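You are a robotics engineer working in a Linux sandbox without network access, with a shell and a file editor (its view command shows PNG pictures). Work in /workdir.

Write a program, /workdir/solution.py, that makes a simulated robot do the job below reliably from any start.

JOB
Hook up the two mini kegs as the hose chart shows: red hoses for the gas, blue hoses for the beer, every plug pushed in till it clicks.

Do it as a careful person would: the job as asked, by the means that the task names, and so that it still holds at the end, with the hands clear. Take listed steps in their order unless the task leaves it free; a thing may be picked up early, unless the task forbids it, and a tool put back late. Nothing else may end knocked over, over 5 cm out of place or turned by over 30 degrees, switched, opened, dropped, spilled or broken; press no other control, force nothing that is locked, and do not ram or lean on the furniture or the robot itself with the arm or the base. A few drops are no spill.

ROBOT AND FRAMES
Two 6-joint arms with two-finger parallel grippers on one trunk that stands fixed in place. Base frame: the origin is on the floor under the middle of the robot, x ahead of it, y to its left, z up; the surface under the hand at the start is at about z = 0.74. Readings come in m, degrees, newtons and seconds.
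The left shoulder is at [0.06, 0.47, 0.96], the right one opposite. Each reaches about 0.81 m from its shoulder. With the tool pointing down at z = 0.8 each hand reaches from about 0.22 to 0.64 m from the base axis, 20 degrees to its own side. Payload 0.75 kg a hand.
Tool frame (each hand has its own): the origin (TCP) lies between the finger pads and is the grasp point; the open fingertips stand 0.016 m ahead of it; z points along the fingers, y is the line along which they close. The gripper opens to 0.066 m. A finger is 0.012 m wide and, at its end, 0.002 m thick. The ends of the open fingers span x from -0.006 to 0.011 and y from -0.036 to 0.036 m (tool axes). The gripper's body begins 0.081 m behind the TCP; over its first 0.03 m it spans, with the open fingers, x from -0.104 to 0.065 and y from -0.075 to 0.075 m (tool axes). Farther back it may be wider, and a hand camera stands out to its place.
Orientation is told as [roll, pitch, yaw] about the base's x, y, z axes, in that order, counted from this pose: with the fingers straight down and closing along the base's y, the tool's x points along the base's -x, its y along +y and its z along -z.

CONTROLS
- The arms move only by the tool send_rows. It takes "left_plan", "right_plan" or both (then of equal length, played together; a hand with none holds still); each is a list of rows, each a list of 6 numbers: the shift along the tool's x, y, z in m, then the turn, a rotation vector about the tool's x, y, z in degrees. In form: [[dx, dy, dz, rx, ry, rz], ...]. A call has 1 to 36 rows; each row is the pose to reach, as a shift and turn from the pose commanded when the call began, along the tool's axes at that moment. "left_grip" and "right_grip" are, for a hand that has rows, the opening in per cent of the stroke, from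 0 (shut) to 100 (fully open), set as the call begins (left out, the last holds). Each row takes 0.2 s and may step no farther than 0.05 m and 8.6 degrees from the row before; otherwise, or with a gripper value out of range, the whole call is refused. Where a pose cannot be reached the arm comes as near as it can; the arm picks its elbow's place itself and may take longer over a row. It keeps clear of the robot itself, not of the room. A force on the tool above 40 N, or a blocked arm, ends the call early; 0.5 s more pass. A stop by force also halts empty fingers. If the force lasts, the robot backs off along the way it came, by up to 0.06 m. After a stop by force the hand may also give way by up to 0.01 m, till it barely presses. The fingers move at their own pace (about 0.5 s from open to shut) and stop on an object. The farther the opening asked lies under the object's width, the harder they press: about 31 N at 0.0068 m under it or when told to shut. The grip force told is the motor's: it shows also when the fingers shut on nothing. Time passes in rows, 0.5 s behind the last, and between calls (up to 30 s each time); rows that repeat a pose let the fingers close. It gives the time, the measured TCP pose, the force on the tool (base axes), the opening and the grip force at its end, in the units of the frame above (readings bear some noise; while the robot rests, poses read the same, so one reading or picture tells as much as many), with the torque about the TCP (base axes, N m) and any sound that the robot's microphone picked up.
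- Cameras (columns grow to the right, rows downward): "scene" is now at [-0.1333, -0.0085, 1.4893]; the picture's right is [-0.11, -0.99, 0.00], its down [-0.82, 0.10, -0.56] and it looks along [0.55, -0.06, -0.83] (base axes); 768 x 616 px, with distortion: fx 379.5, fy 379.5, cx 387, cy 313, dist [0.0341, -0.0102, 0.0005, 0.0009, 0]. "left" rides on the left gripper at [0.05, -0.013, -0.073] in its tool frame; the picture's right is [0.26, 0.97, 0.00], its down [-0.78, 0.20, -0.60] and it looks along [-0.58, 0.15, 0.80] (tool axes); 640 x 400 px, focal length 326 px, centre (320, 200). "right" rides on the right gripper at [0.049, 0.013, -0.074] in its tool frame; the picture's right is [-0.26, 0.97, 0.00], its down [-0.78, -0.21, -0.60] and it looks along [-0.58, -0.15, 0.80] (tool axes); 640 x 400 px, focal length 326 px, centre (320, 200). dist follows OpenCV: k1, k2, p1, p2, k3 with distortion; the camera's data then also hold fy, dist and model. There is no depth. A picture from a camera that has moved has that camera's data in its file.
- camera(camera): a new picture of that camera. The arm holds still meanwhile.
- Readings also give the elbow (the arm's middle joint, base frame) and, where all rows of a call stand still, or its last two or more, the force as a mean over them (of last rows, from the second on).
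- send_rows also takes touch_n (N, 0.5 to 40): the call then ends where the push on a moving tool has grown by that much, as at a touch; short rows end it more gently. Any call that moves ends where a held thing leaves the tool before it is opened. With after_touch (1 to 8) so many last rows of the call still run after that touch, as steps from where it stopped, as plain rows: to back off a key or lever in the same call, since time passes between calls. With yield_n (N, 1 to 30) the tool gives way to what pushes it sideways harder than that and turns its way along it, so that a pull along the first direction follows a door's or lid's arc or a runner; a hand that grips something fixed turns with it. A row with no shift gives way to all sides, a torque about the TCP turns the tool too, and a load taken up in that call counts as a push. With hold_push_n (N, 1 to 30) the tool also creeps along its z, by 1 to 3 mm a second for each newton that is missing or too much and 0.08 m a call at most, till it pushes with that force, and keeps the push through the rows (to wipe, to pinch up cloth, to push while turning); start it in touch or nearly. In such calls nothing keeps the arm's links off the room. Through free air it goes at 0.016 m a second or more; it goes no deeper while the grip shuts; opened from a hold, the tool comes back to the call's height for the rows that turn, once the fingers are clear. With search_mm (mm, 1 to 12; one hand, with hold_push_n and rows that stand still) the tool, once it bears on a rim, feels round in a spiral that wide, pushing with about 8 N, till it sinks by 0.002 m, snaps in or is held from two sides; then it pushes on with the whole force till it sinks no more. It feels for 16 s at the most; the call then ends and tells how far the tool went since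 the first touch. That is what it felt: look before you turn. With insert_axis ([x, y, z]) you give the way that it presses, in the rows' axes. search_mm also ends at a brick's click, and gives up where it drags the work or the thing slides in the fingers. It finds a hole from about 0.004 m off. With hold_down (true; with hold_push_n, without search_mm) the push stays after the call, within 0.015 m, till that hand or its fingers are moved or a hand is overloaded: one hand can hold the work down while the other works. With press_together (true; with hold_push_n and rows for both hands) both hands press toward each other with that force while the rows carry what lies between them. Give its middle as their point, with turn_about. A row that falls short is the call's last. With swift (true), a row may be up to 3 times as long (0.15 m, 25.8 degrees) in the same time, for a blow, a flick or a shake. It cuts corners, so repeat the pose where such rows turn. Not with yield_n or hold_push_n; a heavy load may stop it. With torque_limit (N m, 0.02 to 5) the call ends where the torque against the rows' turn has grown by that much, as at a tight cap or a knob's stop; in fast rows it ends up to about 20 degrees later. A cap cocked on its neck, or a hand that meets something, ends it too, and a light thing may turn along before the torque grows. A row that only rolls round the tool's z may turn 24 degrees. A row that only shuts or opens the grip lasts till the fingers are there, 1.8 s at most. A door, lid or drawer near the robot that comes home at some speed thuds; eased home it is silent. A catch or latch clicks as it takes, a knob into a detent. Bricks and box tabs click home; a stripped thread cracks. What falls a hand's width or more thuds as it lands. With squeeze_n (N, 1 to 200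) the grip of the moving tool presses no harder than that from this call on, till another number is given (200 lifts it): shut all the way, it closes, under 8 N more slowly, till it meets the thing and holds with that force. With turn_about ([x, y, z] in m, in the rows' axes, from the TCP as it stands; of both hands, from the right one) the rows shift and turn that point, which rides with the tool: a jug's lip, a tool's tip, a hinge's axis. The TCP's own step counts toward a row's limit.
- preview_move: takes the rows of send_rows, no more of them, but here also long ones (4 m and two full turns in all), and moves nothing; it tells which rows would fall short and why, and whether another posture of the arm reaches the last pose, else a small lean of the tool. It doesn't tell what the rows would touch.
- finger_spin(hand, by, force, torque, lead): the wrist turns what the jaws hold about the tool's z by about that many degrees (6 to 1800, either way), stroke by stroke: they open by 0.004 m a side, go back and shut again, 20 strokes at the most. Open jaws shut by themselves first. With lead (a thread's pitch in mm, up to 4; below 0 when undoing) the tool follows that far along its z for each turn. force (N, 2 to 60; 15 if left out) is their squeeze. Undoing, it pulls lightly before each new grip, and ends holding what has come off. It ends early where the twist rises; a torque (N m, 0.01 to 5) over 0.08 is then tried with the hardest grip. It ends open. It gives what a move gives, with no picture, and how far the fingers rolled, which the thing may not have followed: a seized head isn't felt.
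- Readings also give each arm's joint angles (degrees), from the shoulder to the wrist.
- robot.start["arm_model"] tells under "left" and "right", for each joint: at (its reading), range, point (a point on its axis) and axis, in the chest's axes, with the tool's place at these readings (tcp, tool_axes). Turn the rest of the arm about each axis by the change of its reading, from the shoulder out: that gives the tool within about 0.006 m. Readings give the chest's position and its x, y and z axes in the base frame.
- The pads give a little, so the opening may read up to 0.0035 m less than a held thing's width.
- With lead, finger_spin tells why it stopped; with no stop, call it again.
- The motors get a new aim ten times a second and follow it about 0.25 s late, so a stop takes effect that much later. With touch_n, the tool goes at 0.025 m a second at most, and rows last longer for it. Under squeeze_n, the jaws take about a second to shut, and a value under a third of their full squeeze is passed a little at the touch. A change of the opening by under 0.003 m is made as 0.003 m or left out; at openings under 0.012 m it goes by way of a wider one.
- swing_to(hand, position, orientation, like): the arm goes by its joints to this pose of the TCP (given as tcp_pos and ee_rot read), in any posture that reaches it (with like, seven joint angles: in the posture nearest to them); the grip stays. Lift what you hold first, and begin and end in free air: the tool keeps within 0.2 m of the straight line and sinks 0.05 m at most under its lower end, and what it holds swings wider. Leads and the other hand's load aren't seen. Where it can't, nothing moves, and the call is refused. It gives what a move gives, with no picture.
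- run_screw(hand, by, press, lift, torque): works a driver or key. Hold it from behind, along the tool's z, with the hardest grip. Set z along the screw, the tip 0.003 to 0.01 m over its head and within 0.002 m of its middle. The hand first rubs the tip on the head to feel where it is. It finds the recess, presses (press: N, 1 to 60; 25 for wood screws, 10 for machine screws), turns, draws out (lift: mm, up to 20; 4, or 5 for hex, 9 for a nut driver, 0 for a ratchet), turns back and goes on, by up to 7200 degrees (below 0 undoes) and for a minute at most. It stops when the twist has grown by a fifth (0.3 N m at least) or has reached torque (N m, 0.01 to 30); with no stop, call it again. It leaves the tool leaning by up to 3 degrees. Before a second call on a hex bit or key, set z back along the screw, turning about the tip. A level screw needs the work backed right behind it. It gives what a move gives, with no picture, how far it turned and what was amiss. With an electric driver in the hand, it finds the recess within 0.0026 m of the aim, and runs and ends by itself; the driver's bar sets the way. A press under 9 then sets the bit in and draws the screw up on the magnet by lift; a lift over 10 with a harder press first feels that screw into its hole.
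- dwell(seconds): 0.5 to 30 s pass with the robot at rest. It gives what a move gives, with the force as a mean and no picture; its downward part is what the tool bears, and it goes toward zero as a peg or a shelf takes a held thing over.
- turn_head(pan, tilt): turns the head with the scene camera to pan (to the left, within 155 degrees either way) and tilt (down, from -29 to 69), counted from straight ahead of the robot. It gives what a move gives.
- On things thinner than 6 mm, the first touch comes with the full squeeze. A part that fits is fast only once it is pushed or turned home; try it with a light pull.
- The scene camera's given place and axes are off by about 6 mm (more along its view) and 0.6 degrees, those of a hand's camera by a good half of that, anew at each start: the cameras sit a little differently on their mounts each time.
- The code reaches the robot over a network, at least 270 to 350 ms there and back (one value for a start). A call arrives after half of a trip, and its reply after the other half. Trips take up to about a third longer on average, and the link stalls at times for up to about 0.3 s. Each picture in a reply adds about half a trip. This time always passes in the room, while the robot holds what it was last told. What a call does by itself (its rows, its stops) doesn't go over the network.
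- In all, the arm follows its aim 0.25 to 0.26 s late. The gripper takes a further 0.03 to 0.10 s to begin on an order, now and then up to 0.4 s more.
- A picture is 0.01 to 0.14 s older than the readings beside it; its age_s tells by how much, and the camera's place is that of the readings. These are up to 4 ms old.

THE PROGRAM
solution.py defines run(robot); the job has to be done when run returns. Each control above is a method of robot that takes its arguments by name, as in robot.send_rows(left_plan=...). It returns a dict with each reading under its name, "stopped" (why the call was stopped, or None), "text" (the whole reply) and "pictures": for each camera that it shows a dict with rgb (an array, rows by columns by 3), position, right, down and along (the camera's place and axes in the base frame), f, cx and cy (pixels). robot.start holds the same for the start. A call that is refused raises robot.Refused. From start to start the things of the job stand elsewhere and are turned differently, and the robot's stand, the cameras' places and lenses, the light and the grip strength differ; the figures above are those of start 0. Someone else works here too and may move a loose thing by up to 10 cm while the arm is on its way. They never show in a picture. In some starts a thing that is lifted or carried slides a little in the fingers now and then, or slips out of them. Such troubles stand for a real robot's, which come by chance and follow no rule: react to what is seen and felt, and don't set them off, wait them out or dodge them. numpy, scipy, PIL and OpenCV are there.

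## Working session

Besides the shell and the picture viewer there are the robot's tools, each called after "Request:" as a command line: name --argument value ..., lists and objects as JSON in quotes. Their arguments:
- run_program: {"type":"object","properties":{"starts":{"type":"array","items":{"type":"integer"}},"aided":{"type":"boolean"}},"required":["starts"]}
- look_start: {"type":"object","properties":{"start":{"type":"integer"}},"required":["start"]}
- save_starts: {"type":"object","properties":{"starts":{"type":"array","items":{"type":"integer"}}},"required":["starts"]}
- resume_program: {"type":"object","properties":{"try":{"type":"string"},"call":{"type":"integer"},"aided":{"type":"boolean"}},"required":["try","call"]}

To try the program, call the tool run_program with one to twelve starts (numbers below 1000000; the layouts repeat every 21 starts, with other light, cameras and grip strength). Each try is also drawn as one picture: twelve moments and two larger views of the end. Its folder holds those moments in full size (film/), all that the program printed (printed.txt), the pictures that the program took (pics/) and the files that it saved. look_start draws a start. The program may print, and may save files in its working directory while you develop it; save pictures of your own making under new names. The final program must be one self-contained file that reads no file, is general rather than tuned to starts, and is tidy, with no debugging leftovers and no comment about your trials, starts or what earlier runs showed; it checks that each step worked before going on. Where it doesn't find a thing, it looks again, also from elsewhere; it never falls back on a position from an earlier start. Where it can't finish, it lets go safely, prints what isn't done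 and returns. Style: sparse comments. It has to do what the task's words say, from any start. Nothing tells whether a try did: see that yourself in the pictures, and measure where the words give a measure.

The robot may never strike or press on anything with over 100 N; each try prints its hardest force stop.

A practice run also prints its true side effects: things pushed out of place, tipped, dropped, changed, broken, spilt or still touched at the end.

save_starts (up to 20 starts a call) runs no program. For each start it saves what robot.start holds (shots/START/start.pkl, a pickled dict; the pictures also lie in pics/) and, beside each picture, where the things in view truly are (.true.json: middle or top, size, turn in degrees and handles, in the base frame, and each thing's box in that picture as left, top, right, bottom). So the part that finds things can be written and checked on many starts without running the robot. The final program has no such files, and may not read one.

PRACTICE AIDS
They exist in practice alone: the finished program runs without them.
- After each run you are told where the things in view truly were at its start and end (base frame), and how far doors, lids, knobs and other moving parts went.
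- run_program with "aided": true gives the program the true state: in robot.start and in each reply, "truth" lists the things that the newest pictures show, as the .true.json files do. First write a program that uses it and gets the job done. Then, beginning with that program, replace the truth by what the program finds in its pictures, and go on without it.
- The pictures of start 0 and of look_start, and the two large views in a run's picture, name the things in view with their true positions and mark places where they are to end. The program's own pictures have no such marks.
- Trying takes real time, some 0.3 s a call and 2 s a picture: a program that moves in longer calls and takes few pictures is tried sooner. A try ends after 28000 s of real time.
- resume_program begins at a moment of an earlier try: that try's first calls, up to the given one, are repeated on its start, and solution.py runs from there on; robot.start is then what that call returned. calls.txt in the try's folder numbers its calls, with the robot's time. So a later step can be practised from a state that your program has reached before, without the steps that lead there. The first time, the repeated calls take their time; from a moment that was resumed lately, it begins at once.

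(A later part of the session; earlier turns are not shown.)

```bash
cd /workdir; cat dev/p_scene.py dev/p_arm.py
```

```text
# ---------------------------------------------------------------- the bench, from the head

def circle(radius, count):
    phi = np.arange(count) * 2 * np.pi / count
    return radius * np.column_stack([np.cos(phi), np.sin(phi), 0 * phi])


def level_grid(xs, ys, z, step):
    x, y = np.meshgrid(np.arange(*xs, step), np.arange(*ys, step), indexing='ij')
    return np.stack([x, y, np.full(x.shape, z)], -1)


def patch_score(view, colour, places, parts):
    return sum(weight * sample(view.colour[colour], view.project(places[..., None, :] + offsets)).mean(-1)
               for weight, offsets in parts)


def ring_score(view, colour, places):
    round_about = np.vstack([circle(0.018, 8)[[0, 1, 2, 6, 7]], circle(0.026, 4)[:1]])
    return patch_score(view, colour, places, [(1, circle(0.0068, 8)), (-1, round_about)])


def find_kegs(view, xs, ys):
    """Both kegs' (gas, beer) sockets and scores, the pale ale keg first."""
    grid = level_grid(xs, ys, KEG_TOP, 0.003)
    label = [(1, np.array([[0, y, z] for y in (-0.012, 0, 0.012) for z in (-0.006, -0.016)]))]
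    maps = {}
    for colour in ('red', 'blue'):
        maps[colour] = ring_score(view, colour, grid), patch_score(view, colour, grid, label)
    yaws = np.radians(np.arange(-60, 61, 5))
    scores = np.zeros((len(yaws),) + grid.shape[:2])
    for score, yaw in zip(scores, yaws):
        for colour, side in (('red', 1), ('blue', -1)):
            for image, place in zip(maps[colour], ([0, side * KEG_SPAN, 0], [-0.016, side * 0.024, 0])):
                shift = -(rot(UP * yaw) @ place)[:2] / 0.003
                score += np.sqrt(np.clip(ndimage.shift(image, shift, order=1), 0, 1) + 0.02) / 4
    scores -= 0.06 * yaws[:, None, None] ** 2
    kegs = []
    for _ in range(2):
        k, i, j = np.unravel_index(scores.argmax(), scores.shape)
        half = rot(UP * yaws[k]) @ [0, KEG_SPAN, 0]
        kegs.append((grid[i, j] + half, grid[i, j] - half, scores[k, i, j]))
        scores[:, np.abs(grid[..., 1] - grid[i, j, 1]) < 0.1] = -1

    def yellow(keg):
        wall = (keg[0] + keg[1]) / 2 + circle(0.06, 48)[16:33, None] - np.arange(0.09, 0.15, 0.01)[:, None] * UP
        r, g, b = sample(view.smooth, view.project(wall.reshape(-1, 3))).T
        return np.mean((r > g) & (g > 1.8 * b + 10))

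    return sorted(kegs, key=yellow, reverse=True)


def find_sockets(view):
    """The ten sockets by name, and the weakest score among the four pieces of equipment and the splitter."""
    def best_row(colour, grid, offsets):
        scores = np.mean([ring_score(view, colour, grid + offset) for offset in offsets], 0)
        return grid.reshape(-1, 3)[scores.argmax()], scores.max()

    def near(place, radius):
        return level_grid(*[(v - radius, v + radius) for v in place[:2]], place[2], 0.002)

    row = np.array([[0, 0, 0], [0, -0.052, 0], [0, -0.104, 0]])
    regulator, taps = np.array([0, 0.074, 0.077]), np.array([[0.027, -0.56, 0.07], [0.027, -0.64, 0.07]])
    grid = level_grid((0.38, 0.72), (-0.05, 0.6), SPLITTER_TOP, 0.003)
    scores = sum(ndimage.maximum_filter(ring_score(view, colour, grid + offset), size)
                 for colour, offsets, size in (('red', row, 1), ('red', [regulator], 5), ('blue', taps, 7))
                 for offset in offsets)
    inlet, a = best_row('red', near(grid.reshape(-1, 3)[scores.argmax()], 0.01), row)
    outlet, b = best_row('red', near(inlet + regulator, 0.012), row[:1])
    tap, c = best_row('blue', near(inlet + taps[0], 0.025), taps - taps[0])
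    pale, stout = find_kegs(view, (inlet[0] - 0.13, inlet[0] + 0.1), (tap[1] + 0.04, inlet[1] - 0.13))
    places = [outlet, *(inlet + row), *pale[:2], *stout[:2], *(tap + taps - taps[0])]
    return dict(zip(SOCKETS, places)), (a, b, c, pale[2], stout[2])


def find_bench_plugs(view, colour, back):
    """Plugs on the bench in front of x = back, best first."""
    grid = level_grid((0.12, back), (-0.75, 0.75), BENCH + 0.01, 0.002)
    thick = cv2.GaussianBlur(sample(view.colour[colour], view.project(grid)), (0, 0), 2.6)
    thick -= cv2.medianBlur((255 * thick).astype(np.uint8), 31) / 255
    white = np.clip((view.smooth.min(-1) / (cv2.blur(view.smooth.max(-1), (9, 9)) + 5) - 0.7) / 0.3, 0, 1)
    found = []
    for peak in grid[(thick == ndimage.maximum_filter(thick, 7)) & (thick > 0.45)]:
        places = peak + level_grid((-0.004, 0.005), (-0.006, 0.007), 0, 0.002).reshape(-1, 3)
        ray = unit(peak - view.pos)
        fits = []
        for heading, dip in itertools.product(circle(1, 36), (0, 0.6)):
            axis = heading * np.cos(dip) - UP * np.sin(dip)
            collar = sample(white, view.project(places - 0.0185 * axis))
            scores = template_score(view, colour, places, plug_template(ray, axis)) + 0.3 * collar - 0.1 * dip
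            fits.append(Part(places[scores.argmax()], axis, float(scores.max())))
        found.append(max(fits, key=lambda fit: fit.score))
    found.sort(key=lambda fit: -fit.score)
    ends = np.array([[centre, centre - 0.0185 * axis] for centre, axis, _ in found])
    return [fit for i, fit in enumerate(found) if fit.score > 0.55 and (norm(ends[:i] - ends[i]) > [0.014, 0.009]).all()]


def gaps_from(view, colour, start, goals):
    """For each goal, how far the best way to it from the start has to leave the hoses of this colour."""
    uv = view.project(np.vstack([start, goals])).round().astype(int)
    uv = np.clip(uv, 0, np.array(view.rgb.shape[1::-1]) - 1)
    low, high = np.maximum(uv.min(0) - 90, 0), uv.max(0) + 90
    cost = 1.03 - np.clip(2.5 * view.colour[colour][low[1]:high[1], low[0]:high[0]], 0, 1)
    node = np.arange(cost.size).reshape(cost.shape)
    pairs = [(node[:-1], node[1:]), (node[:, :-1], node[:, 1:]), (node[:-1, :-1], node[1:, 1:]), (node[1:, :-1], node[:-1, 1:])]
    a, b = [np.concatenate([pair[k].ravel() for pair in pairs]) for k in (0, 1)]
    graph = sparse.csr_matrix(((cost.flat[a] + cost.flat[b]) / 2, (a, b)), (cost.size, cost.size))
    nodes = node[uv[:, 1] - low[1], uv[:, 0] - low[0]]
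    return dijkstra(graph, directed=False, indices=nodes[0])[nodes[1:]] * view.depth(start) / view.f

# ---------------------------------------------------------------- arms

JOINTS = [0, 1, 3, 4, 5, 6]
STIFFNESS = np.array([160.0, 220.0, 370.0, 35.0, 105.0, 12.0])


def between(a, b, step, degrees):
    """Even steps from one pose to another."""
    shift, turn = b[0] - a[0], rotvec(b[1] @ a[1].T)
    n = int(max(norm(shift) / step, np.degrees(norm(turn)) / degrees)) + 1
    return [(a[0] + shift * t, rot(turn * t) @ a[1]) for t in np.arange(1, n + 1) / n]


class Arm:
    """Kinematics and motion of one arm. It keeps track of the pose that was last commanded."""

    def __init__(self, job, side):
        self.job, self.side = job, side
        start = job.robot.start
        model = start['arm_model'][side]
        at = np.radians(model['at'])[JOINTS]
        self.range = np.radians(model['range'])[JOINTS]
        points = np.array(model['point'])[JOINTS] + start['chest position']
        axes = unit(model['axis'])[JOINTS]
        tcp = np.array(model['tcp']) + start['chest position']
        self.shoulder = points[1]
        upper, fore = points[2] - points[1], points[4] - points[2]
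        self.lengths = norm(upper), norm(fore), norm(tcp - points[4])
        out = unit((points[4] - points[1]) * [1, 1, 0])
        side_axis = np.cross(UP, out)
        self.signs = np.sign([axes[0] @ UP, axes[1] @ side_axis, axes[2] @ side_axis, axes[3] @ fore,
                              axes[4] @ side_axis, axes[5] @ (tcp - points[4])])
        self.zero = np.zeros(6)
        self.zero = at - self.joints_for(tcp, Rotation.from_matrix(np.transpose(model['tool_axes'])).as_matrix())
        self.aim, self.aim_known = self.pose, False
        self.left = 1 if side == 'left' else -1
        self.eye = (start['pictures'][side]['position'] - self.pose[0]) @ self.pose[1]

    def chain(self, q):
        """Joint places, joint axes and the tool's pose."""
        a = (q - self.zero) * self.signs
        X, Y = np.eye(3)[:2]
        base = rot(UP * a[0])
        upper = base @ rot(Y * a[1])
        fore = upper @ rot(Y * a[2])
        roll = fore @ rot(X * a[3])
        hand = roll @ rot(Y * a[4]) @ rot(X * a[5])
        elbow = self.shoulder + upper[:, 0] * self.lengths[0]
        wrist = elbow + fore[:, 0] * self.lengths[1]
        places = np.array([self.shoulder, self.shoulder, elbow, wrist, wrist, wrist])
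        axes = np.array([UP, base[:, 1], base[:, 1], fore[:, 0], roll[:, 1], hand[:, 0]]) * self.signs[:, None]
        return places, axes, wrist + hand[:, 0] * self.lengths[2], hand[:, ::-1] * [-1, 1, 1]

    def pose_for(self, q):
        return self.chain(q)[2:]

    def joints_for(self, p, R):
        """The elbow-up, wrist-down solution, or None out of reach."""
        l1, l2, l3 = self.lengths
        w = p - R[:, 2] * l3 - self.shoulder
        d = norm(w)
        if not 0.1 < d < l1 + l2:
            return None
        yaw = np.arctan2(w[1], w[0])
        lift = -np.arctan2(w[2], np.hypot(w[0], w[1])) - np.arccos((l1 * l1 + d * d - l2 * l2) / (2 * l1 * d))
        bend = np.pi - np.arccos((l1 * l1 + l2 * l2 - d * d) / (2 * l1 * l2))
        M = (rot(UP * yaw) @ rot([0, lift + bend, 0])).T @ (R * [-1, 1, 1])[:, ::-1]
        wrist = np.arctan2(M[1, 0], -M[2, 0]), np.arccos(np.clip(M[0, 0], -1, 1)), np.arctan2(M[0, 1], M[0, 2])
        return np.r_[yaw, lift, bend, wrist] * self.signs + self.zero

    def jacobian(self, q):
        places, axes, p, _ = self.chain(q)
        return np.cross(axes, p - places).T

    def reading(self, name):
        return self.job.state[f'{self.side}_{name}']

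    @property
    def pose(self):
        turn = Rotation.from_euler('xyz', self.reading('ee_rot'), degrees=True).as_matrix()
        return np.array(self.reading('tcp_pos'), float), turn @ TOOL_DOWN

    @property
    def q(self):
        q = self.joints_for(*self.pose)
        return np.radians(self.reading('joint angles'))[JOINTS] if q is None else q

    def slack(self, q):
        """Middle and half width of the band in which a joint's aim can move while friction holds the joint."""
        reach = norm((self.pose_for(q)[0] - self.shoulder)[:2])
        middle = np.array([0, -2.6 * reach, -0.35, 0, 0, 0]) * self.signs
        return np.radians(middle), np.radians([0.17, 0.25 + 1.5 * reach, 0.42, 0.22, 0.3, 0.22])

    def strain(self, p, R):
        """How awkward a pose is: 0 well within reach, infinite out of it."""
        q = self.joints_for(p, R)
        if q is None:
            return np.inf
        spare = np.degrees(np.r_[np.minimum(q - self.range[:, 0], self.range[:, 1] - q), (q - self.zero)[[2, 4]]])
        least, ample = np.array([[2, 1.5, 2, 2, 2, 2, 16, 9], [10, 5, 5, 10, 10, 12, 50, 30]])
        return np.inf if (spare < least).any() else 3 * np.sum(np.clip((ample - spare) / (ample - least), 0, 1) ** 2)

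    def swing(self, p, R):
        orientation = Rotation.from_matrix(R @ TOOL_DOWN).as_euler('xyz', degrees=True)
        reply = self.job.call('swing_to', hand=self.side, position=list(p), orientation=list(orientation))
        self.aim, self.aim_known = (np.array(p, float), R), not reply['stopped']

    def send(self, aims, grip=None):
        aims = [pose for a, b in zip([self.aim] + aims, aims) for pose in between(a, b, 0.048, 8.3)]
        for i in range(0, len(aims), 36):
            p0, R0 = self.aim
            order = {f'{self.side}_plan': [[*R0.T @ (p - p0), *np.degrees(rotvec(R0.T @ R))] for p, R in aims[i:i + 36]]}
            if grip is not None:
                order[f'{self.side}_grip'] = grip
            reply = self.job.call('send_rows', **order)
            self.aim = aims[i:i + 36][-1]
            if reply['stopped']:
                self.aim, self.aim_known = self.pose, False
                raise Trouble(f'the {self.side} arm was stopped: {reply["stopped"]}')

    def grip(self, opening):
        self.send([self.aim] * 3, opening)

    def solve(self, p, R):
        q = self.joints_for(p, R)
        if q is None:
            raise Trouble(f"a place is out of the {self.side} arm's reach")
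        return q

    def trace(self, poses, grip=None):
        """Moves through the poses, leading each joint's aim past the friction that holds the joint back."""
        q, aims = self.q, []
        lead = self.solve(*self.aim) - q
        for pose in poses:
            goal = self.solve(*pose)
            middle, half = self.slack(goal)
            share = np.clip(np.abs(goal - q) / np.radians(0.06), 0, 1)
            lead = lead + share * (middle + half * np.sign(goal - q) - lead)
            aims.append(self.pose_for(goal + lead))
            q = goal
        self.send(aims + aims[-1:] * 2, grip)

    def nudge(self, p, R, step=0.02, grip=None):
        self.trace(between(self.pose, (p, R), step, 4), grip)

    def sweep(self, p, R):
        """The poses on a straight line of the joints from here to there."""
        a, b = self.q, self.solve(p, R)
        n = int(max(norm(p - self.pose[0]) / 0.025, np.degrees(np.abs(b - a).max()) / 5)) + 1
        return [self.pose_for(a + (b - a) * t) for t in np.arange(1, n + 1) / n]

    def press(self, down, force, turns, sway=0):
        """Pushes along a direction while a small sideways force and a lean circle round, so that nothing wedges."""
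        q, (p, R) = self.q, self.pose
        middle, half = self.slack(q)
        sink = self.solve(p + 0.002 * down, R) - q
        friction = middle + 0.5 * half * np.clip(sink / np.radians(0.1), -1, 1)
        phi = np.arange(8 * turns + 1)[:, None] * np.pi / 4
        a, b = across(down)
        ways = np.clip(np.minimum(1.5 * phi / phi[-1], phi[::-1]), 0, 1) * (np.cos(phi) * a + np.sin(phi) * b)
        aims = []
        for way in ways:
            lean = rot(np.cross(way, down) * np.radians(sway))
            goal = self.solve(p + 0.022 * down - lean @ (0.02 * down), lean @ R)
            aims.append(self.pose_for(goal + friction + (force * down + 3.5 * way) @ self.jacobian(q) / STIFFNESS))
        self.send(aims)

    def relax(self):
        rest = self.pose_for(self.q + self.slack(self.q)[0])
        self.send(between(self.aim, rest, 0.01, 4) + [rest] * 2)
```

```bash
cd /workdir; cat dev/p_room.py; cat dev/d_tape.py; cat dev/ed.py dev/lib.py dev/lg.sh
```

```text
# ---------------------------------------------------------------- planning

# The hand as boxes in tool axes (x from, x to, y from, y to, z from, z to): fingers, rail, camera, mount, wrist.
HAND = 0.001 * np.array([(-9, 15, -19, 19, -12, 13), (-17, 23, -28, 28, -35, -12), (-24, 30, -45, 45, -81, -35),
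                         (-30, 30, -75, 75, -111, -81), (30, 66, -27, 1, -105, -62), (-104, -30, -21, 21, -135, -85),
                         (-45, 45, -45, 45, -245, -111)]).reshape(-1, 3, 2)
HAND_CORNERS = np.array([corner for box in HAND[2:] for corner in itertools.product(*box)])
FINGER_ENDS = np.array([[x, y, 0.016] for x in (-0.002, 0.008) for y in (-0.017, 0.017)])
GRASP_POINT = np.array([0.002, 0, 0.009])
AZIMUTHS = np.radians(np.arange(-104, 105, 4))


def beads(radius, *points):
    """Balls (x, y, z, radius) along a line of points."""
    rows = [np.linspace(a, b, int(norm(b - a) / radius) + 2) for a, b in zip(points, points[1:])]
    return np.pad(np.vstack(rows), ((0, 0), (0, 1)), constant_values=radius)


def hose_beads(a, b):
    """Balls along the likely course of a hose between two plugs."""
    t = np.linspace(0, 1, 30)[:, None]
    start, end = a.centre - 0.02 * a.axis, b.centre - 0.02 * b.axis
    curves = [(1 - t) ** 2 * (1 + 2 * t) * start + t ** 2 * (3 - 2 * t) * end
              - 3 * h * t * (1 - t) * ((1 - t) * a.axis + t * b.axis) for h in np.arange(0.04, 0.3, 0.02)]
    curve = min(curves, key=lambda c: abs(norm(np.diff(c, axis=0)).sum() - HOSE_LENGTH))
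    return np.pad(curve, ((0, 0), (0, 1)), constant_values=0.004)


def seated(socket):
    return Part(socket + 0.0145 * UP, -UP)


def equipment_beads(sockets, filled):
    outlet, inlet, _, last, *kegs, pale, stout = [sockets[name] for name in SOCKETS]
    rows = [beads(0.018, outlet + [0, -0.005, -0.018], outlet + [0, 0.05, -0.018], outlet + [-0.02, 0.05, -0.018]),
            beads(0.02, outlet + [0, 0.04, -0.03], outlet + [0, 0.04, -0.15])]
    rows += [beads(0.019, inlet + [0, 0.012, -z], last + [0, -0.012, -z]) for z in (0.018, 0.055)]
    for gas, beer in (kegs[:2], kegs[2:]):
        middle = (gas + beer) / 2
        rows += [beads(0.017, gas - 0.015 * UP, beer - 0.015 * UP), beads(0.066, middle - 0.078 * UP, middle - 0.18 * UP)]
    rows += [beads(0.02, pale + [x, 0.02, -z], stout + [x, -0.02, -z])
             for x, z in ((0, 0.019), (-0.022, 0.019), (-0.022, 0.06), (-0.022, 0.11))]
    for tap in (pale, stout):
        rows += [beads(0.009, tap + [-0.0725, 0, 0.03], tap + [-0.0725, 0, -0.03]),
                 beads(0.013, tap + [-0.045, 0, -0.045], tap + [-0.075, 0, -0.045], tap + [-0.09, 0, -0.08])]
    rows += [beads(0.01, sockets[name] + 0.008 * UP, sockets[name] + 0.03 * UP) for name in filled]
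    return np.vstack(rows)


class Room:
    """What one arm has to keep clear of: the equipment, and if it can the hoses."""

    def __init__(self, arm, hard, hoses, shift):
        self.arm = arm
        self.hard, self.hoses = hard + [*shift, 0], [hose + [*shift, 0] for hose in hoses]
        self.boxes = HAND.copy()
        self.boxes[:, 1] = np.sort(HAND[:, 1] * arm.left)

    def gap(self, balls, p, R, first_box=0):
        local, boxes = ((balls[:, :3] - p) @ R)[:, None], self.boxes[first_box:]
        out = np.maximum(boxes[..., 0] - local, local - boxes[..., 1])
        return (norm(np.maximum(out, 0)) + np.minimum(out.max(-1), 0) - balls[:, 3:]).min()

    def cost(self, p, R, margin=0.03, first_box=0):
        cost = self.arm.strain(p, R)
        if np.isfinite(cost):
            cost += 12 * max(0, 1 - self.gap(self.hard, p, R, first_box) / margin) ** 2
            cost += sum(0.6 * max(0, 1 - self.gap(hose, p, R, 2) / 0.015) ** 2 for hose in self.hoses)
        return cost

    def grasp(self, plug, pitch, near=None):
        """The best grasp of a plug as (cost, p, R). The pitch is the plug's wanted angle from the tool's x to its z."""
        centre, axis = plug[:2]
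        rear = max(0, -axis[2])
        floor = centre[2] - max(0.009 + 0.01 * rear, 0.003 + TIP * rear)
        top = across(axis)[1] * -1
        best = np.inf, None, None
        for roll, tilt in itertools.product(np.arange(-180, 180, 12), pitch + np.array([0, -5, 5, -10, -20, -35])):
            over = rot(axis * np.radians(roll)) @ top
            z = axis * np.sin(np.radians(tilt)) - over * np.cos(np.radians(tilt))
            y = np.cross(axis, over)
            R = np.column_stack([np.cross(y, z), y, z])
            p = centre - R @ GRASP_POINT
            lift = max(0, floor - 0.0005 - p[2] - (FINGER_ENDS @ R[2]).min())
            if lift > 0.004 * max(over[2], 0) or p[2] + (HAND_CORNERS @ R[2]).min() < floor + 0.012:
                continue
            p = p + over * lift / max(over[2], 0.1)
            cost = (lift / 0.002) ** 2 + min(((tilt - pitch) / 7) ** 2, 10) + 0.8 * (1 - over[2])
            if near is not None:
                cost += norm(rotvec(R @ near.T)) ** 2 / 0.1
            if cost < best[0]:
                cost += self.cost(p, R) + 0.3 * self.cost(*backed(p, R, 0.1), 0.04)
                best = min(best, (cost, p, R), key=lambda option: option[0])
        return best

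    def insertion(self, socket, held):
        """The cost of plugging in with the hand facing along each of the azimuths."""
        costs = 0.5 * (AZIMUTHS - bearing(socket - self.arm.shoulder)) ** 2
        for i, azimuth in enumerate(AZIMUTHS):
            R = upright(held, azimuth)
            costs[i] += self.cost(*holding(held, socket - 0.009 * UP, R), 0.022, 1)
            if np.isfinite(costs[i]):
                costs[i] += 0.3 * self.cost(*holding(held, socket + 0.045 * UP, R))
                costs[i] += 0.3 * self.cost(*lookout(socket, azimuth, self.arm, 1))
        return costs

    def route(self, poses):
        """The poses, bent upward or towards the robot where they come too close to something."""
        bump = np.sqrt(np.abs(np.sin(np.pi * np.arange(1, len(poses) + 1) / len(poses))))
        options = []
        for back, up in itertools.product((0, 0.05, 0.1), (0, 0.05, 0.1, 0.16)):
            path = [(p + k * np.array([-back, 0, up]), R) for (p, R), k in zip(poses, bump)]
            options.append((np.mean([self.cost(*pose, 0.05) for pose in path]) + 2 * (back + up), path))
            if options[0][0] < 0.1:
                break
        return min(options, key=lambda option: option[0])


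def fouling(way):
    """The cost, for each azimuth, of the hand's body pushing aside a hose that arches this way."""
    return np.maximum(0, (np.degrees(np.sign(way[1]) * (bearing(way) - AZIMUTHS)) - 115) / 20) ** 2


def backed(p, R, distance):
    return p + R @ [0.2 * distance, 0, -distance], R


def facing(azimuth, dip):
    """The tool pointing that way and that far below level, with its camera underneath."""
    z = level(azimuth) * np.cos(dip) - UP * np.sin(dip)
    y = level(azimuth + np.pi / 2)
    return np.column_stack([np.cross(y, z), y, z])


def upright(held, azimuth, up=UP):
    R = facing(azimuth, np.radians(held_pitch(held)))
    return turn_onto(R @ held.axis, -up) @ R


def held_pitch(held):
    return np.degrees(np.arctan2(held.axis[2], held.axis[0]))


def tip_of(plug):
    return plug.centre + TIP * plug.axis


def jutting(held):
    return (tip_of(held) - FINGER_ENDS[2] * [1, 0, 1]) @ held.axis


def holding(held, tip, R):
    return tip - R @ tip_of(held), R


def lookout(socket, azimuth, arm, view):
    """A pose whose camera sees the socket past the fingers and the held plug."""
    slope, aside, distance = ((-0.27, -0.25, 0.22), (-0.22, 0.22, 0.22), (-0.22, 0.3, 0.29), (-0.27, -0.3, 0.29))[view]
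    R = facing(azimuth, np.radians(43))
    return socket - R @ ([0.05, -0.013 * arm.left, -0.073] + distance * unit([slope, aside * arm.left, 1])), R


def peeking(arm, held, ring, azimuth, height, beyond, aside=0.0):
    """A pose with the plug upright and this high over the ring, whose camera sees the ring just past the tip."""
    mark = tip_of(held) + beyond * held.axis + [0, aside, 0]
    ray, R = mark - arm.eye, upright(held, azimuth, ring.axis)
    return ring.centre - R @ (mark + ray * (height - beyond) / (ray @ held.axis)), R


def carry_path(start, held, end):
    """Poses between two, such that the hose stays on its side of the hand instead of swinging over it."""
    def described(p, R):
        hose = -R @ held.axis
        azimuth = bearing((turn_onto(hose, UP) @ R)[:, 2])
        return np.r_[p + R @ tip_of(held), azimuth, wrapped(bearing(hose) - azimuth), np.radians(angle(hose, UP))]

    a, b = described(*start), described(*end)
    if b[5] < 0.35:
        b[4] = a[4]
    n = int(max(norm(b[:3] - a[:3]) / 0.02, np.abs(b[3:] - a[3:]).max() / 0.07)) + 1
    steps = [(x[:3], rot(level(x[3] + x[4] + np.pi / 2) * x[5]) @ upright(held, x[3])) for x in np.linspace(a, b, n + 1)[1:]]
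    rest = rotvec(end[1] @ steps[-1][1].T)
    return [holding(held, tip, rot(rest * (i + 1) / n) @ R) for i, (tip, R) in enumerate(steps)]


import pickle, os, time
class Tape:
    """Development only: records replies, and replays an earlier try up to a call."""
    def __init__(self, robot, old=None, upto=0):
        self.robot, self.n, self.old = robot, 0, []
        self.Refused = getattr(robot, 'Refused', KeyError)
        self.out = open('tape.pkl', 'wb') if robot is not None else None
        if old:
            f = open(old + '/tape.pkl', 'rb')
            while len(self.old) <= upto:
                try: self.old.append(pickle.load(f))
                except EOFError: break
            self.start = self.keep(self.old.pop(0))
        else:
            self.start = self.keep(('start', None, self.pack(robot.start)))
    def pack(self, r):
        if isinstance(r, str): return r
        r = dict(r); r['pictures'] = {k: dict(v, rgb=cv2.imencode('.png', np.asarray(v['rgb']))[1]) for k, v in (r.get('pictures') or {}).items()}
        return r
    def keep(self, e):
        if self.out: pickle.dump(e, self.out); self.out.flush()
        if isinstance(e[2], str): raise self.Refused(e[2])
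        r = dict(e[2]); r['pictures'] = {k: dict(v, rgb=cv2.imdecode(v['rgb'], -1)) for k, v in r['pictures'].items()}
        return r
    def real(self, tag, name, a):
        self.n += 1
        try: r = self.pack(getattr(self.robot, name)(**a))
        except self.Refused as e: r = str(e)
        return self.keep((tag, a, r))
    def skip(self):
        while self.old and self.old[0][0] == 'spy':
            self.n += 1; self.keep(self.old.pop(0))
    def spy(self, camera):
        if self.old and self.old[0][0] == 'spy':
            self.n += 1; return self.keep(self.old.pop(0))
        if not self.old and self.robot is not None and camera in SPY: return self.real('spy', 'camera', dict(camera=camera))
        return {}
    def __getattr__(self, name):
        def call(**a):
            self.skip()
            if self.old:
                self.n += 1; e = self.old.pop(0)
                assert e[0] == name, ('replay differs', self.n, e[0], name)
                return self.keep(e)
            if self.robot is None: raise SystemExit
            return self.real(name, name, a)
        return call
_run = run
def run(robot):
    np.set_printoptions(precision=4, suppress=True, linewidth=220, legacy='1.25')
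    try:
        _run(Tape(robot, *RESUME))
    except Exception:
        import traceback; print(traceback.format_exc())
    print('\n' * 30 + ' ' * 3000)
def sub(f,a,b):
    s=open('/workdir/dev/'+f).read(); assert s.count(a)==1,(f,s.count(a),a); open('/workdir/dev/'+f,'w').write(s.replace(a,b))
def swap(f,start,end,new):
    s=open('/workdir/dev/'+f).read(); i=s.index(start); j=s.index(end,i+1) if end else len(s); open('/workdir/dev/'+f,'w').write(s[:i]+new+s[j:])
import os,json,glob,pickle,time,sys
_d=os.path.dirname(os.path.abspath('lib.py'))
exec(''.join(open('/workdir/dev/'+f).read() for f in ('p_base.py','p_view.py','p_scene.py')))
np.set_printoptions(precision=4, suppress=True, linewidth=180)
def pic(f):
    f=f[:-4] if f.endswith('.png') else f
    if os.path.exists(f+'.pkl'): return View(list(pickle.load(open(f+'.pkl','rb'))['pictures'].values())[0])
    d=json.load(open(f+'.json')); d['rgb']=cv2.imread(f+'.png')[:,:,::-1]; return View(d)
def crop(v,pts,box,sc,lines=(),txt=()):
    im=cv2.resize(np.ascontiguousarray(v.rgb[box[1]:box[3],box[0]:box[2],::-1]).astype(np.uint8),None,fx=sc,fy=sc,interpolation=cv2.INTER_CUBIC)
    P=lambda p: tuple(np.round((v.project(p)-box[:2]+0.5)*sc-0.5).astype(int).tolist())
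    for p in pts: cv2.circle(im,P(p),2,(0,255,255),-1)
    for a,b in lines: cv2.line(im,P(a),P(b),(0,255,0),1)
    for p,t in txt: cv2.putText(im,t,P(p),0,0.4,(255,255,255),1)
    return im
def tile(ims,cols,out='/workdir/v/m.png'):
    H=max(i.shape[0] for i in ims);W=max(i.shape[1] for i in ims)
    ims=[np.pad(i,((0,H-i.shape[0]),(0,W-i.shape[1]),(0,0))) for i in ims]
    while len(ims)%cols: ims.append(ims[0]*0)
    cv2.imwrite(out,np.vstack([np.hstack(ims[i:i+cols]) for i in range(0,len(ims),cols)]))
# lg.sh run [from to] [exclude]
awk -v a=${2:-0} -v b=${3:-9999} '$1+0>=a && $1+0<=b' /workdir/runs/$1*/printed.txt | grep -v "^ *$" | grep -v "${4:-travel\|spy\| ring \|grasp\|sight }" | sed 's/  */ /g; s/\[ /[/g; s/ \]/]/g' | cut -c1-${W:-170}
```

```bash
cd /workdir; sed -n 1,250p dev/p_job.py
```

```text
# ---------------------------------------------------------------- the job

PARK = np.array([0.25, 0.45, 1.1])
AIM_OFFSETS = 0.001 * np.array([(-1.2, 0), (-2.8, 0), (0.4, 0), (-1.2, 1.6), (-1.2, -1.6), (-1.2, 0), (-4, 0), (2, 0)])


def pitch_for(socket):
    return 44 if 'tap' in socket else 38


def hold_at(pitch):
    return Part(GRASP_POINT, np.array([np.cos(np.radians(pitch)), 0, np.sin(np.radians(pitch))]))


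def hold_for(socket):
    return hold_at(pitch_for(socket) - 2)


class Job:
    def __init__(self, robot):
        self.robot, self.state = robot, robot.start
        self.arms = [Arm(self, 'left'), Arm(self, 'right')]
        self.clicks = 0
        self.sockets, self.mounts = {}, {}
        self.filled = {}
        self.failures = []
        self.held = self.colour = self.expected = self.rest = None
        self.before = []
        self.shift = np.zeros(3)

    def call(self, name, **arguments):
        self.state = getattr(self.robot, name)(**arguments)
        self.clicks += any(word in str(self.state.get('heard')) for word in ('snap', 'click'))
        if self.state.get('heard'): self.log('heard', self.state['heard'])  #D
        return self.state

    def log(self, *what):  #D
        print('%3d %4d' % (self.robot.n, self.state['clock']), *[np.round(w, 3) if isinstance(w, (float, np.floating)) else w for w in what])  #D
  #D
    def true_plug(self, p):  #D
        return [(t['centre'], t['tilt']) for t in self.truth or [] if 'plug' in t['name'] and norm(np.array(t['centre']) - p) < 0.04]  #D
  #D
    def spy(self, camera='scene', colour=None):  #D
        reply = self.robot.spy(camera)  #D
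        if reply: self.log('  spy', camera, [(t['centre'], t['tilt']) for t in reply.get('truth') or [] if t['name'] == self.colour + ' plug' and t['centre'][2] > 0.751])  #D
  #D
    def look(self, camera):
        reply = self.robot.camera(camera=camera)
        self.truth = reply.get('truth')  #D
        return View(reply['pictures'][camera], self.mounts.get(camera, np.zeros(3)))

    def room(self, arm, hose=None):
        hoses = [hose_beads(seated(self.sockets[a]), seated(self.sockets[b]))
                 for _, a, b in HOSES if a in self.filled and b in self.filled]
        if hose is not None:
            hoses.append(hose_beads(*[Part(end.centre - self.shift, end.axis) for end in hose]))
        return Room(arm, equipment_beads(self.sockets, self.filled), hoses, self.shift)

    def anchored(self, anchor, plug):
        return None if anchor is None else (seated(self.sockets[anchor] + self.shift), plug)

    # Moving about

    def travel(self, arm, pose, hose=None, grip=None):
        room, cost = self.room(arm, hose), np.inf
        if self.held is not None:
            cost, path = room.route(carry_path(arm.pose, self.held, pose))
        if not np.isfinite(cost):
            if self.held is not None: self.log('carry by joints')  #D
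            cost, path = room.route(arm.sweep(*pose))
        self.log('travel', arm.side, pose[0], 'cost', cost, 'gap', min(room.gap(room.hard, *x) for x in path))  #D
        arm.trace(path, grip)

    def park(self, arm):
        pose = PARK * [1, arm.left, 1], TOOL_DOWN
        if self.sockets and norm(arm.pose[0] - pose[0]) > 0.05:
            self.travel(arm, pose)
        if not arm.aim_known or norm(arm.pose[0] - pose[0]) > 0.05:
            arm.swing(*pose)

    def back_away(self, arm, opening):
        arm.relax()
        arm.grip(opening)
        self.held = None
        p, R = arm.pose
        ways = [-0.07 * R[:, 2] + 0.02 * UP, -0.05 * R[:, 2], 0.05 * UP, 0.02 * UP]
        arm.nudge(p + next((way for way in ways if np.isfinite(arm.strain(p + way, R))), 0), R, 0.012)

    # Finding things

    def calibrate(self, arm):
        """Finds where the hand's camera truly sits, from two pictures of the open fingers that agree."""
        fits = []
        for aside in (0.33, 0.45, 0.25, 0.39):
            arm.swing(PARK * [1, aside / PARK[1] * arm.left, 1], TOOL_DOWN)
            if arm.reading('grip_width') < 0.06:
                arm.grip(100)
            view = self.look(arm.side)
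            fits.append(fit_mount(view, *arm.pose, arm.reading('grip_width')))
            self.log('mount', arm.side, fits[-1][0] * 1000, fits[-1][1])  #D
            if any(norm(fits[-1][0] - mount) < 0.0015 for mount, _ in fits[:-1]):
                break
        self.mounts[arm.side] = max(fits, key=lambda fit: fit[1])[0]
        arm.eye = arm.eye + view.R @ self.mounts[arm.side] @ arm.pose[1]

    def survey(self):
        for pan, tilt in ((0, 48), (-8, 55), (8, 42), (0, 36)):
            self.call('turn_head', pan=pan, tilt=tilt)
            sockets, scores = find_sockets(self.look('scene'))
            self.log('survey', np.round(scores, 2), np.array(list(sockets.values()))[:, :2].T.tolist().__repr__()[:0], *[v[:2] for v in sockets.values()])  #D
            if (np.array(scores) > [0.2, 0.15, 0.08, 0.4, 0.4]).all():
                self.sockets = sockets
                return
        raise Trouble('the sockets were not found')

    def bench_plugs(self, view, colour):
        return find_bench_plugs(view, colour, self.sockets['splitter IN'][0] + 0.03)

    def free_end(self, anchor, expected, before):
        """The loose plug of the hose that sits in the anchor socket."""
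        view, start = self.look('scene'), self.sockets[anchor] + 0.02 * UP
        plugs = [plug for plug in self.bench_plugs(view, self.colour) if norm(plug.centre - start) < HOSE_LENGTH + 0.05]
        if not plugs:
            return None
        doubts = np.minimum(gaps_from(view, self.colour, start, [plug.centre for plug in plugs]) / 0.025, 4)
        for i, plug in enumerate(plugs):
            doubts[i] += 14 * max(0, 0.95 - plug.score) + 2 * self.has_failed(plug)
            doubts[i] += min(norm(plug.centre - expected.centre) / 0.06, 2.5) if expected else 0
            doubts[i] += 3 * any(norm(plug.centre - old.centre) < 0.008 for old in before)
        self.log('free end', [(p.centre[:2].round(3).tolist(), round(p.score, 1), round(float(d), 1)) for p, d in zip(plugs, doubts)], expected and expected.centre)  #D
        return plugs[doubts.argmin()] if doubts.min() < 7 else None

    def has_failed(self, plug):
        return sum(norm(plug.centre - place) < 0.02 for place in self.failures)

    def sight_plug(self, arm, guess, radius, sd_axis):
        fits = [fit for fit in find_plugs(self.look(arm.side), self.colour, *guess[:2], radius, sd_axis)
                if fit.score > 0.5 and norm(fit.centre - guess.centre) < 1.5 * radius + 0.005]
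        self.log('  sight', [(f.centre.round(3).tolist(), f.axis.round(2).tolist(), round(f.score, 2)) for f in fits], self.true_plug(guess.centre))  #D
        return max(fits, default=None, key=lambda fit: fit.score - 0.1 * norm(fit.centre - guess.centre) / radius
                   - angle(fit.axis, guess.axis) / 400)

    def check_hold(self, arm):
        """Looks how the plug sits in the fingers, and returns the picture."""
        view, (p, R) = self.look(arm.side), arm.pose
        if not 0.011 < arm.reading('grip_width') < 0.0205:
            raise Trouble('the fingers do not hold a plug')
        fit = fit_held(view, self.colour, p + R @ self.held.centre, R @ self.held.axis, R[:, 1])
        if fit.score > 0.5:
            self.held = Part((fit.centre - p) @ R, fit.axis @ R, fit.score)
        self.log('  held', (self.held.centre * 1000).round(1), 'pitch %.1f side %.1f' % (held_pitch(self.held), np.degrees(self.held.axis[1])), fit.score, arm.reading('grip_width'), self.true_plug(p))  #D
        return view

    def hold_is_good(self):
        return 22 < held_pitch(self.held) < 54 and 0.012 < jutting(self.held) < 0.028

    def sight_socket(self, arm, name, azimuth, far_end):
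        """The socket's ring, told from its neighbours by the pattern that they make together."""
        colour = {socket: colour for colour, *ends in HOSES for socket in ends}
        others = [place - self.sockets[name] for other, place in self.sockets.items()
                  if other != name and other not in self.filled and colour[other] == self.colour]
        guess = self.sockets[name]
        towards = (far_end - guess)[1] * arm.left > 0
        for view in (0, 1, 3, 2) if towards else (1, 0, 2, 3):
            pose = lookout(guess, azimuth, arm, view)
            if not np.isfinite(arm.strain(*pose)):
                continue
            self.travel(arm, pose)
            rings = [ring for ring in find_rings(self.check_hold(arm), self.colour, guess, UP, 0.1)
                     if ring.score > 0.4 and abs(ring.centre[2] - guess[2]) < 0.035]

            def merit(ring):
                mates = sum(any(norm(mate.centre - ring.centre - step) < 0.014 for mate in rings) for step in others)
                return ring.score + 0.8 * mates - (norm(ring.centre - guess) / 0.04) ** 2

            self.log('  rings', [((r.centre - guess).round(3).tolist(), round(r.score, 2), round(merit(r), 2)) for r in rings])  #D
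            ring = max(rings, key=merit, default=None)
            if ring is not None and merit(ring) > -0.5:
                self.shift = ring.centre - guess
                return ring
        raise Trouble(f'{name} was not seen')

    def sight_ring(self, arm, ring, radius):
        rings = [fit for fit in find_rings(self.check_hold(arm), self.colour, *ring[:2], radius)
                 if fit.score > 0.45 and norm(fit.centre - ring.centre) < radius + 0.006]
        if not self.hold_is_good():
            raise Trouble('the plug has slid in the fingers')
        self.log('  ring', [(r.centre, r.axis.round(3), round(r.score, 2)) for r in rings][:1])  #D
        return max(rings, key=lambda fit: fit.score, default=None)

    def approach(self, arm, ring, azimuth):
        """Brings the plug near the socket, where the ring's place and lean can be seen well."""
        room = self.room(arm)
        poses = [peeking(arm, self.held, ring, azimuth, 0.024, -0.005, side * 0.015 * arm.left) for side in (1, -1)]
        for pose in sorted(poses, key=lambda pose: round(room.cost(*pose))):
            if np.isfinite(arm.strain(*pose)):
                arm.nudge(*pose)
                seen = self.sight_ring(arm, ring, 0.018)
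                if seen is not None and seen.score > 0.6:
                    return seen
        raise Trouble('a socket is not where it was')

    # Handling a plug

    def pick(self, arm, plug, pitch, anchor):
        self.failures.append(plug.centre)

        def grasp(near=None):
            cost, p, R = self.room(arm, self.anchored(anchor, plug)).grasp(plug, pitch, near)
            if p is not None: self.log('  grasp', arm.side, 'cost', cost, 'pitch', np.degrees(np.arcsin(plug.axis @ R[:, 2])), 'y_z', R[2, 1])  #D
            if cost > 30:
                raise Trouble('there is no room to grasp a plug')
            return p, R

        self.shift = np.zeros(3)
        pose = grasp()
        self.travel(arm, backed(*pose, 0.1), self.anchored(anchor, plug), grip=100)
        seen = self.sight_plug(arm, plug, 0.04, 15 if anchor is None else 25)
        if seen is None:
            raise Trouble('a plug is not where it was')
        self.shift = np.clip(seen.centre - plug.centre, -0.02, 0.02) * [0.7, 0.7, 0]
        plug, pose = seen, (None, None)
        for distance in (0.05, 0.022) + (0.008,) * (anchor is not None):
            pose = grasp(pose[1])
            if distance > 0.04 and norm(rotvec(pose[1] @ arm.pose[1].T)) > 0.5:
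                self.travel(arm, backed(*pose, 0.09), self.anchored(anchor, plug))
            arm.nudge(*backed(*pose, distance), grip=70 if distance > 0.04 else 52)
            seen = self.sight_plug(arm, plug, 0.015, 15 if distance > 0.04 else 10)
            if seen is None and distance > 0.02:
                raise Trouble('a plug is not where it was')
            plug = seen or plug
        p, R = grasp(pose[1])
        arm.nudge(p, R, 0.008)
        self.spy(arm.side)  #D
        arm.grip(0)
        self.log('  shut', arm.reading('grip_width') * 1000, (arm.pose[0] - p) @ R * 1000)  #D
        if not 0.0135 < arm.reading('grip_width') < 0.0195:
            raise Trouble('the fingers did not close on the plug alone')
        self.held = Part(GRASP_POINT, plug.axis @ R)
        arm.nudge(p + 0.06 * UP, R, 0.012)
        self.check_hold(arm)

    def plant(self, arm, spot, side):
        """Lifts the hose till its far plug dangles, and lets that plug touch down on the spot."""
        poses = []
        for azimuth in np.radians([0, -15, 15, -30, 30]):
            R = rot(level(side * np.pi / 2 + np.pi / 2) * np.radians(45)) @ upright(self.held, azimuth)
            pose = holding(self.held, np.array([spot[0], spot[1] - 0.18 * side, BENCH + 0.385]), R)
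```

```bash
cd /workdir; sed -n 250,490p dev/p_job.py
```

```text
            pose = holding(self.held, np.array([spot[0], spot[1] - 0.18 * side, BENCH + 0.385]), R)
            poses.append((arm.strain(*pose) + azimuth ** 2, pose))
        cost, (p, R) = min(poses, key=lambda option: option[0])
        self.log('plant', cost, spot)  #D
        if np.isfinite(cost):
            self.travel(arm, (p, R))
            arm.send([arm.aim] * 5)
            self.spy()  #D
            arm.nudge(p - 0.09 * UP, R)
            self.spy()  #D

    def put_down(self, arm, plug):
        cost, p, R = self.room(arm).grasp(plug, held_pitch(self.held))
        self.log('put down', cost, plug.centre)  #D
        if not np.isfinite(cost):
            raise Trouble('there is no room to put the plug down')
        R = turn_onto(R @ self.held.axis, plug.axis) @ R
        p = plug.centre - R @ self.held.centre
        self.travel(arm, (p + 0.07 * UP, R))
        arm.nudge(p + 0.008 * UP, R, 0.01)
        self.back_away(arm, 60)

    def depth(self, arm, ring):
        p, R = arm.pose
        return (ring.centre - p - R @ tip_of(self.held)) @ ring.axis

    def enter(self, arm, ring, azimuth):
        """Works the tip into the socket, as far as the catch."""
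        def over(height, offset=(0, 0)):
            forward = unit(np.cross(level(azimuth + np.pi / 2), ring.axis))
            tip = ring.centre + height * ring.axis + offset[0] * forward + offset[1] * np.cross(ring.axis, forward)
            return holding(self.held, tip, upright(self.held, azimuth, ring.axis))

        clicks = self.clicks
        arm.nudge(*peeking(arm, self.held, ring, azimuth, 0.011, 0.005), 0.01)
        ring = self.sight_ring(arm, ring, 0.007) or ring
        for offset in AIM_OFFSETS:
            arm.nudge(*over(0.006, offset), 0.005)
            ring = self.sight_ring(arm, ring, 0.005) or ring
            for height in (0.004, 0.001, -0.002):
                if height < 0: pre = (arm.pose[0] - over(0)[0]) @ rot(UP * azimuth) * 1000  #D
                arm.nudge(*over(height, offset))
            arm.press(-ring.axis, 10, 3)
            self.log('  try', offset * 1000, 'pre', pre.round(1), 'end', ((arm.pose[0] - over(0)[0]) @ rot(UP * azimuth) * 1000).round(1), arm.reading('wrist_force'))  #D
            if 0.0028 < self.depth(arm, ring) < 0.006:
                arm.press(-ring.axis, 13, 2)
            arm.relax()
            self.check_hold(arm)
            self.log('  depth', self.depth(arm, ring) * 1000)  #D
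            if self.depth(arm, ring) > 0.0045 or self.clicks > clicks:
                return ring
            arm.nudge(arm.pose[0] + (0.009 + self.depth(arm, ring)) * ring.axis, arm.pose[1], 0.003)
        raise Trouble('the plug does not enter its socket')

    def straighten(self, arm, ring, azimuth, held):
        """Stands the plug upright about the part of its stem that is in the socket."""
        p, R = arm.pose
        deep = self.depth(arm, ring) / 2
        tip = p + R @ (tip_of(self.held) - deep * self.held.axis) - deep * ring.axis
        self.log('  lean', (np.degrees(-R @ self.held.axis - ring.axis) @ rot(UP * azimuth)).round(1), 'hole', ((tip - ring.centre) @ rot(UP * azimuth) * 1000).round(1))  #D
        arm.nudge(*holding(held, tip, upright(held, azimuth, ring.axis)))

    def push_home(self, arm, ring, azimuth):
        """Presses the plug in till it clicks, and takes it higher up whenever the fingers have slid down it."""
        clicks = self.clicks
        for force, sway in ((16, 0), (18, 2.5), (20, 4), (24, 2), (24, 4), (28, 3)):
            if jutting(self.held) < 0.017 or abs(held_pitch(self.held) - 38) > 14:
                self.log('  regrip')  #D
                higher = Part(GRASP_POINT + 0.002 * hold_at(40).axis, hold_at(40).axis)
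                arm.grip(40)
                self.straighten(arm, ring, azimuth, higher)
                arm.grip(0)
                self.held = higher
                self.check_hold(arm)
            self.straighten(arm, ring, azimuth, self.held)
            p0 = arm.pose[0]  #D
            arm.press(-ring.axis, force, 3, sway)
            self.log('  push', force, ((arm.pose[0] - p0) @ rot(UP * azimuth) * 1000).round(1), arm.reading('wrist_force'))  #D
            if self.clicks > clicks:
                return
            arm.relax()
            self.check_hold(arm)
        raise Trouble('the plug does not click')

    def plug_in(self, arm, name, far_end):
        socket, clicks = self.sockets[name], self.clicks
        self.shift = np.zeros(3)
        costs = self.room(arm).insertion(socket, self.held) + fouling(far_end - socket)
        ring = self.sight_socket(arm, name, AZIMUTHS[costs.argmin()], far_end)
        self.spy()  #D
        if not self.hold_is_good():
            raise Trouble('the plug has slid in the fingers')
        costs = self.room(arm).insertion(ring.centre, self.held) + fouling(far_end - socket)
        azimuth = AZIMUTHS[costs.argmin()]
        self.log('insert', name, arm.side, 'cost', costs.min(), 'az', np.degrees(azimuth))  #D
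        if not np.isfinite(costs.min()):
            raise Trouble(f'{name} is out of reach')
        ring = self.enter(arm, self.approach(arm, ring, azimuth), azimuth)
        self.spy()  #D
        if self.clicks == clicks:
            self.push_home(arm, ring, azimuth)
        self.filled[name] = True
        self.log('SEATED', name)  #D
        self.back_away(arm, 45)
        self.spy()  #D

    # Choosing what to do

    def spots(self, view, socket, partner):
        """Places where the loose end of a hose in this socket could wait, as (cost, plug), best first."""
        place = self.sockets[socket]
        free = ndimage.distance_transform_edt(cv2.blur(np.maximum(*view.colour.values()), (3, 3)) < 0.3)
        plugs = self.bench_plugs(view, self.colour)
        rooms = [self.room(arm) for arm in self.arms]
        costs = [min(room.insertion(self.sockets[partner], hold_for(partner)) + fouling(place - self.sockets[partner]))
                 for room in rooms]
        rear, reach = (0.6, 0.26) if place[2] > 0.86 else (0.35, 0.3)
        options = []
        for turn, radius in itertools.product((-58, -48, -38, -26, 26, 38, 48, 58), (reach, reach - 0.035)):
            way = -level(np.radians(turn))
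            plug = Part(place * [1, 1, 0] + radius * way + (BENCH + 0.016) * UP, way * np.cos(rear) - UP * np.sin(rear))
            if not self.sockets['tap STOUT'][1] < plug.centre[1] < self.sockets['regulator OUT'][1] + 0.1:
                continue
            cost = min((cost + room.grasp(plug, pitch_for(partner))[0] for room, cost in zip(rooms, costs) if cost < 20), default=np.inf)
            cost += ((abs(turn) - 50) / 20) ** 2 + 10 * (reach - radius)
            cost += 2 * (way[1] * (self.sockets[partner] - place)[1] < 0 and 'OUT' not in socket + partner)
            cost += max(0, 1 - sample(free, view.project(plug.centre[None]))[0] * view.depth(plug.centre) / view.f / 0.03)
            cost += sum(3 * max(0, 1 - norm(other.centre - plug.centre) / 0.07) for other in plugs if other.score > 0.8)
            options.append((cost, plug))
        return sorted(options, key=lambda option: option[0])

    def crowding(self, view, plug):
        """How much hose lies where the fingers would come down beside a plug."""
        side = unit(np.cross(UP, plug.axis))
        places = np.array([plug.centre + s * plug.axis + t * side for s in (-0.008, 0, 0.008)
                           for t in (-0.024, -0.019, 0.019, 0.024)])
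        return sample(np.maximum(*view.colour.values()), view.project(places)).mean()

    def first_end(self, ends):
        """Takes any loose hose and plugs it into one of the two sockets."""
        self.shift = np.zeros(3)
        view = self.look('scene')
        plugs = [Part(plug.centre, unit(plug.axis * [1, 1, 0]), plug.score) for plug in self.bench_plugs(view, self.colour)]
        options = []
        for name, partner in (ends, ends[::-1]):
            spots = self.spots(view, name, partner)
            for arm in self.arms:
                room = self.room(arm)
                reach = room.insertion(self.sockets[name], hold_for(name)) + 2 * ('tap' in partner)
                for plug in plugs if np.isfinite(reach.min()) else []:
                    cost = room.grasp(plug, pitch_for(name))[0] + 12 * self.crowding(view, plug)
                    cost += 30 * max(0, 0.95 - plug.score) + 3 * self.has_failed(plug)
                    for wait, spot in spots:
                        turning = min(reach + fouling(spot.axis)) + 5 * (plug.axis[1] * spot.axis[1] > 0)
                        options.append((cost + wait + turning, arm, plug, name, spot))
        cost, arm, plug, name, spot = min(options, key=lambda option: option[0], default=[np.inf] * 5)
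        if not np.isfinite(cost):
            raise Trouble(f'no {self.colour} hose was found within reach')
        self.log('FIRST', name, arm.side, 'cost', cost, plug.centre, plug.axis, 'crowd', self.crowding(view, plug), 'spot', spot.centre)  #D
        self.expected, self.before = spot, plugs
        self.rest = Part(np.array([self.sockets[name][0] - 0.22, plug.centre[1], BENCH + 0.009]), np.array([0, np.sign(plug.axis[1]), 0]))
        self.pick(arm, plug, pitch_for(name), None)
        self.plant(arm, spot.centre, np.sign(spot.axis[1]))
        self.plug_in(arm, name, spot.centre)

    def second_end(self, anchor, name):
        """Plugs in the other end, or moves it first to where an arm that reaches the socket can take it."""
        self.shift = np.zeros(3)
        plug = self.free_end(anchor, self.expected, self.before) or self.expected
        if plug is None:
            raise Trouble('the loose end of a hose was not found')
        rear = 0.6 if self.sockets[anchor][2] > 0.86 else 0.35
        way = unit(unit(plug.axis * [1, 1, 0]) + unit((plug.centre - self.sockets[anchor]) * [1, 1, 0]))
        plug = Part(plug.centre, way * np.cos(rear) - UP * np.sin(rear))
        options = []
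        for arm in self.arms:
            room = self.room(arm, self.anchored(anchor, plug))
            reach = self.room(arm).insertion(self.sockets[name], hold_for(name)).min()
            options.append((room.grasp(plug, pitch_for(name))[0] + min(reach, 15), reach < 15, arm))
        cost, reaches, arm = min(options, key=lambda option: option[0])
        self.log('SECOND', name, arm.side, 'cost', cost, reaches, plug.centre)  #D
        self.rest = self.spots(self.look('scene'), anchor, name)[0][1]
        self.expected = None
        self.pick(arm, plug, pitch_for(name), anchor)
        if not (reaches and self.hold_is_good()):
            raise Trouble('the plug has to be taken anew')
        self.plug_in(arm, name, self.sockets[anchor])

    def recover(self):
        for arm in self.arms:
            if abs(arm.pose[0][1] * arm.left - 0.45) < 0.03 and arm.pose[0][2] > 1.05:
                continue
            if self.held is not None and arm.reading('grip_width') > 0.011:
                try:
                    arm.relax()
                    arm.nudge(arm.pose[0] + 0.04 * UP, arm.pose[1], 0.006)
                    self.put_down(arm, self.rest)
                    self.expected = self.rest
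                    continue
                except Trouble as trouble:
                    self.log('TROUBLE in recovery', trouble)  #D
            self.back_away(arm, 60)

    def connect(self, colour, *ends):
        self.colour, self.failures = colour, []
        for _ in range(10):
            todo = [name for name in ends if name not in self.filled]
            if not todo:
                return
            try:
                if len(todo) == 2:
                    self.first_end(ends)
                else:
                    self.second_end(ends[ends[0] == todo[0]], todo[0])
            except Trouble as trouble:
                print('Trying again:', trouble)
                self.log('TROUBLE', trouble)  #D
                self.troubles = getattr(self, 'troubles', 0) + 1  #D
                if self.troubles >= STOP: self.spy(); raise RuntimeError  #D
                self.recover()
            for arm in self.arms:
                self.park(arm)


def run(robot):
    job = Job(robot)
    for arm in job.arms:
        job.calibrate(arm)
        job.park(arm)
    job.survey()
    for hose in HOSES:
        job.connect(*hose)
    job.look('scene')  #D
    missing = [name for name in SOCKETS if name not in job.filled]
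    print('Not plugged in: ' + ', '.join(missing) if missing else 'All five hoses are plugged in.')
```

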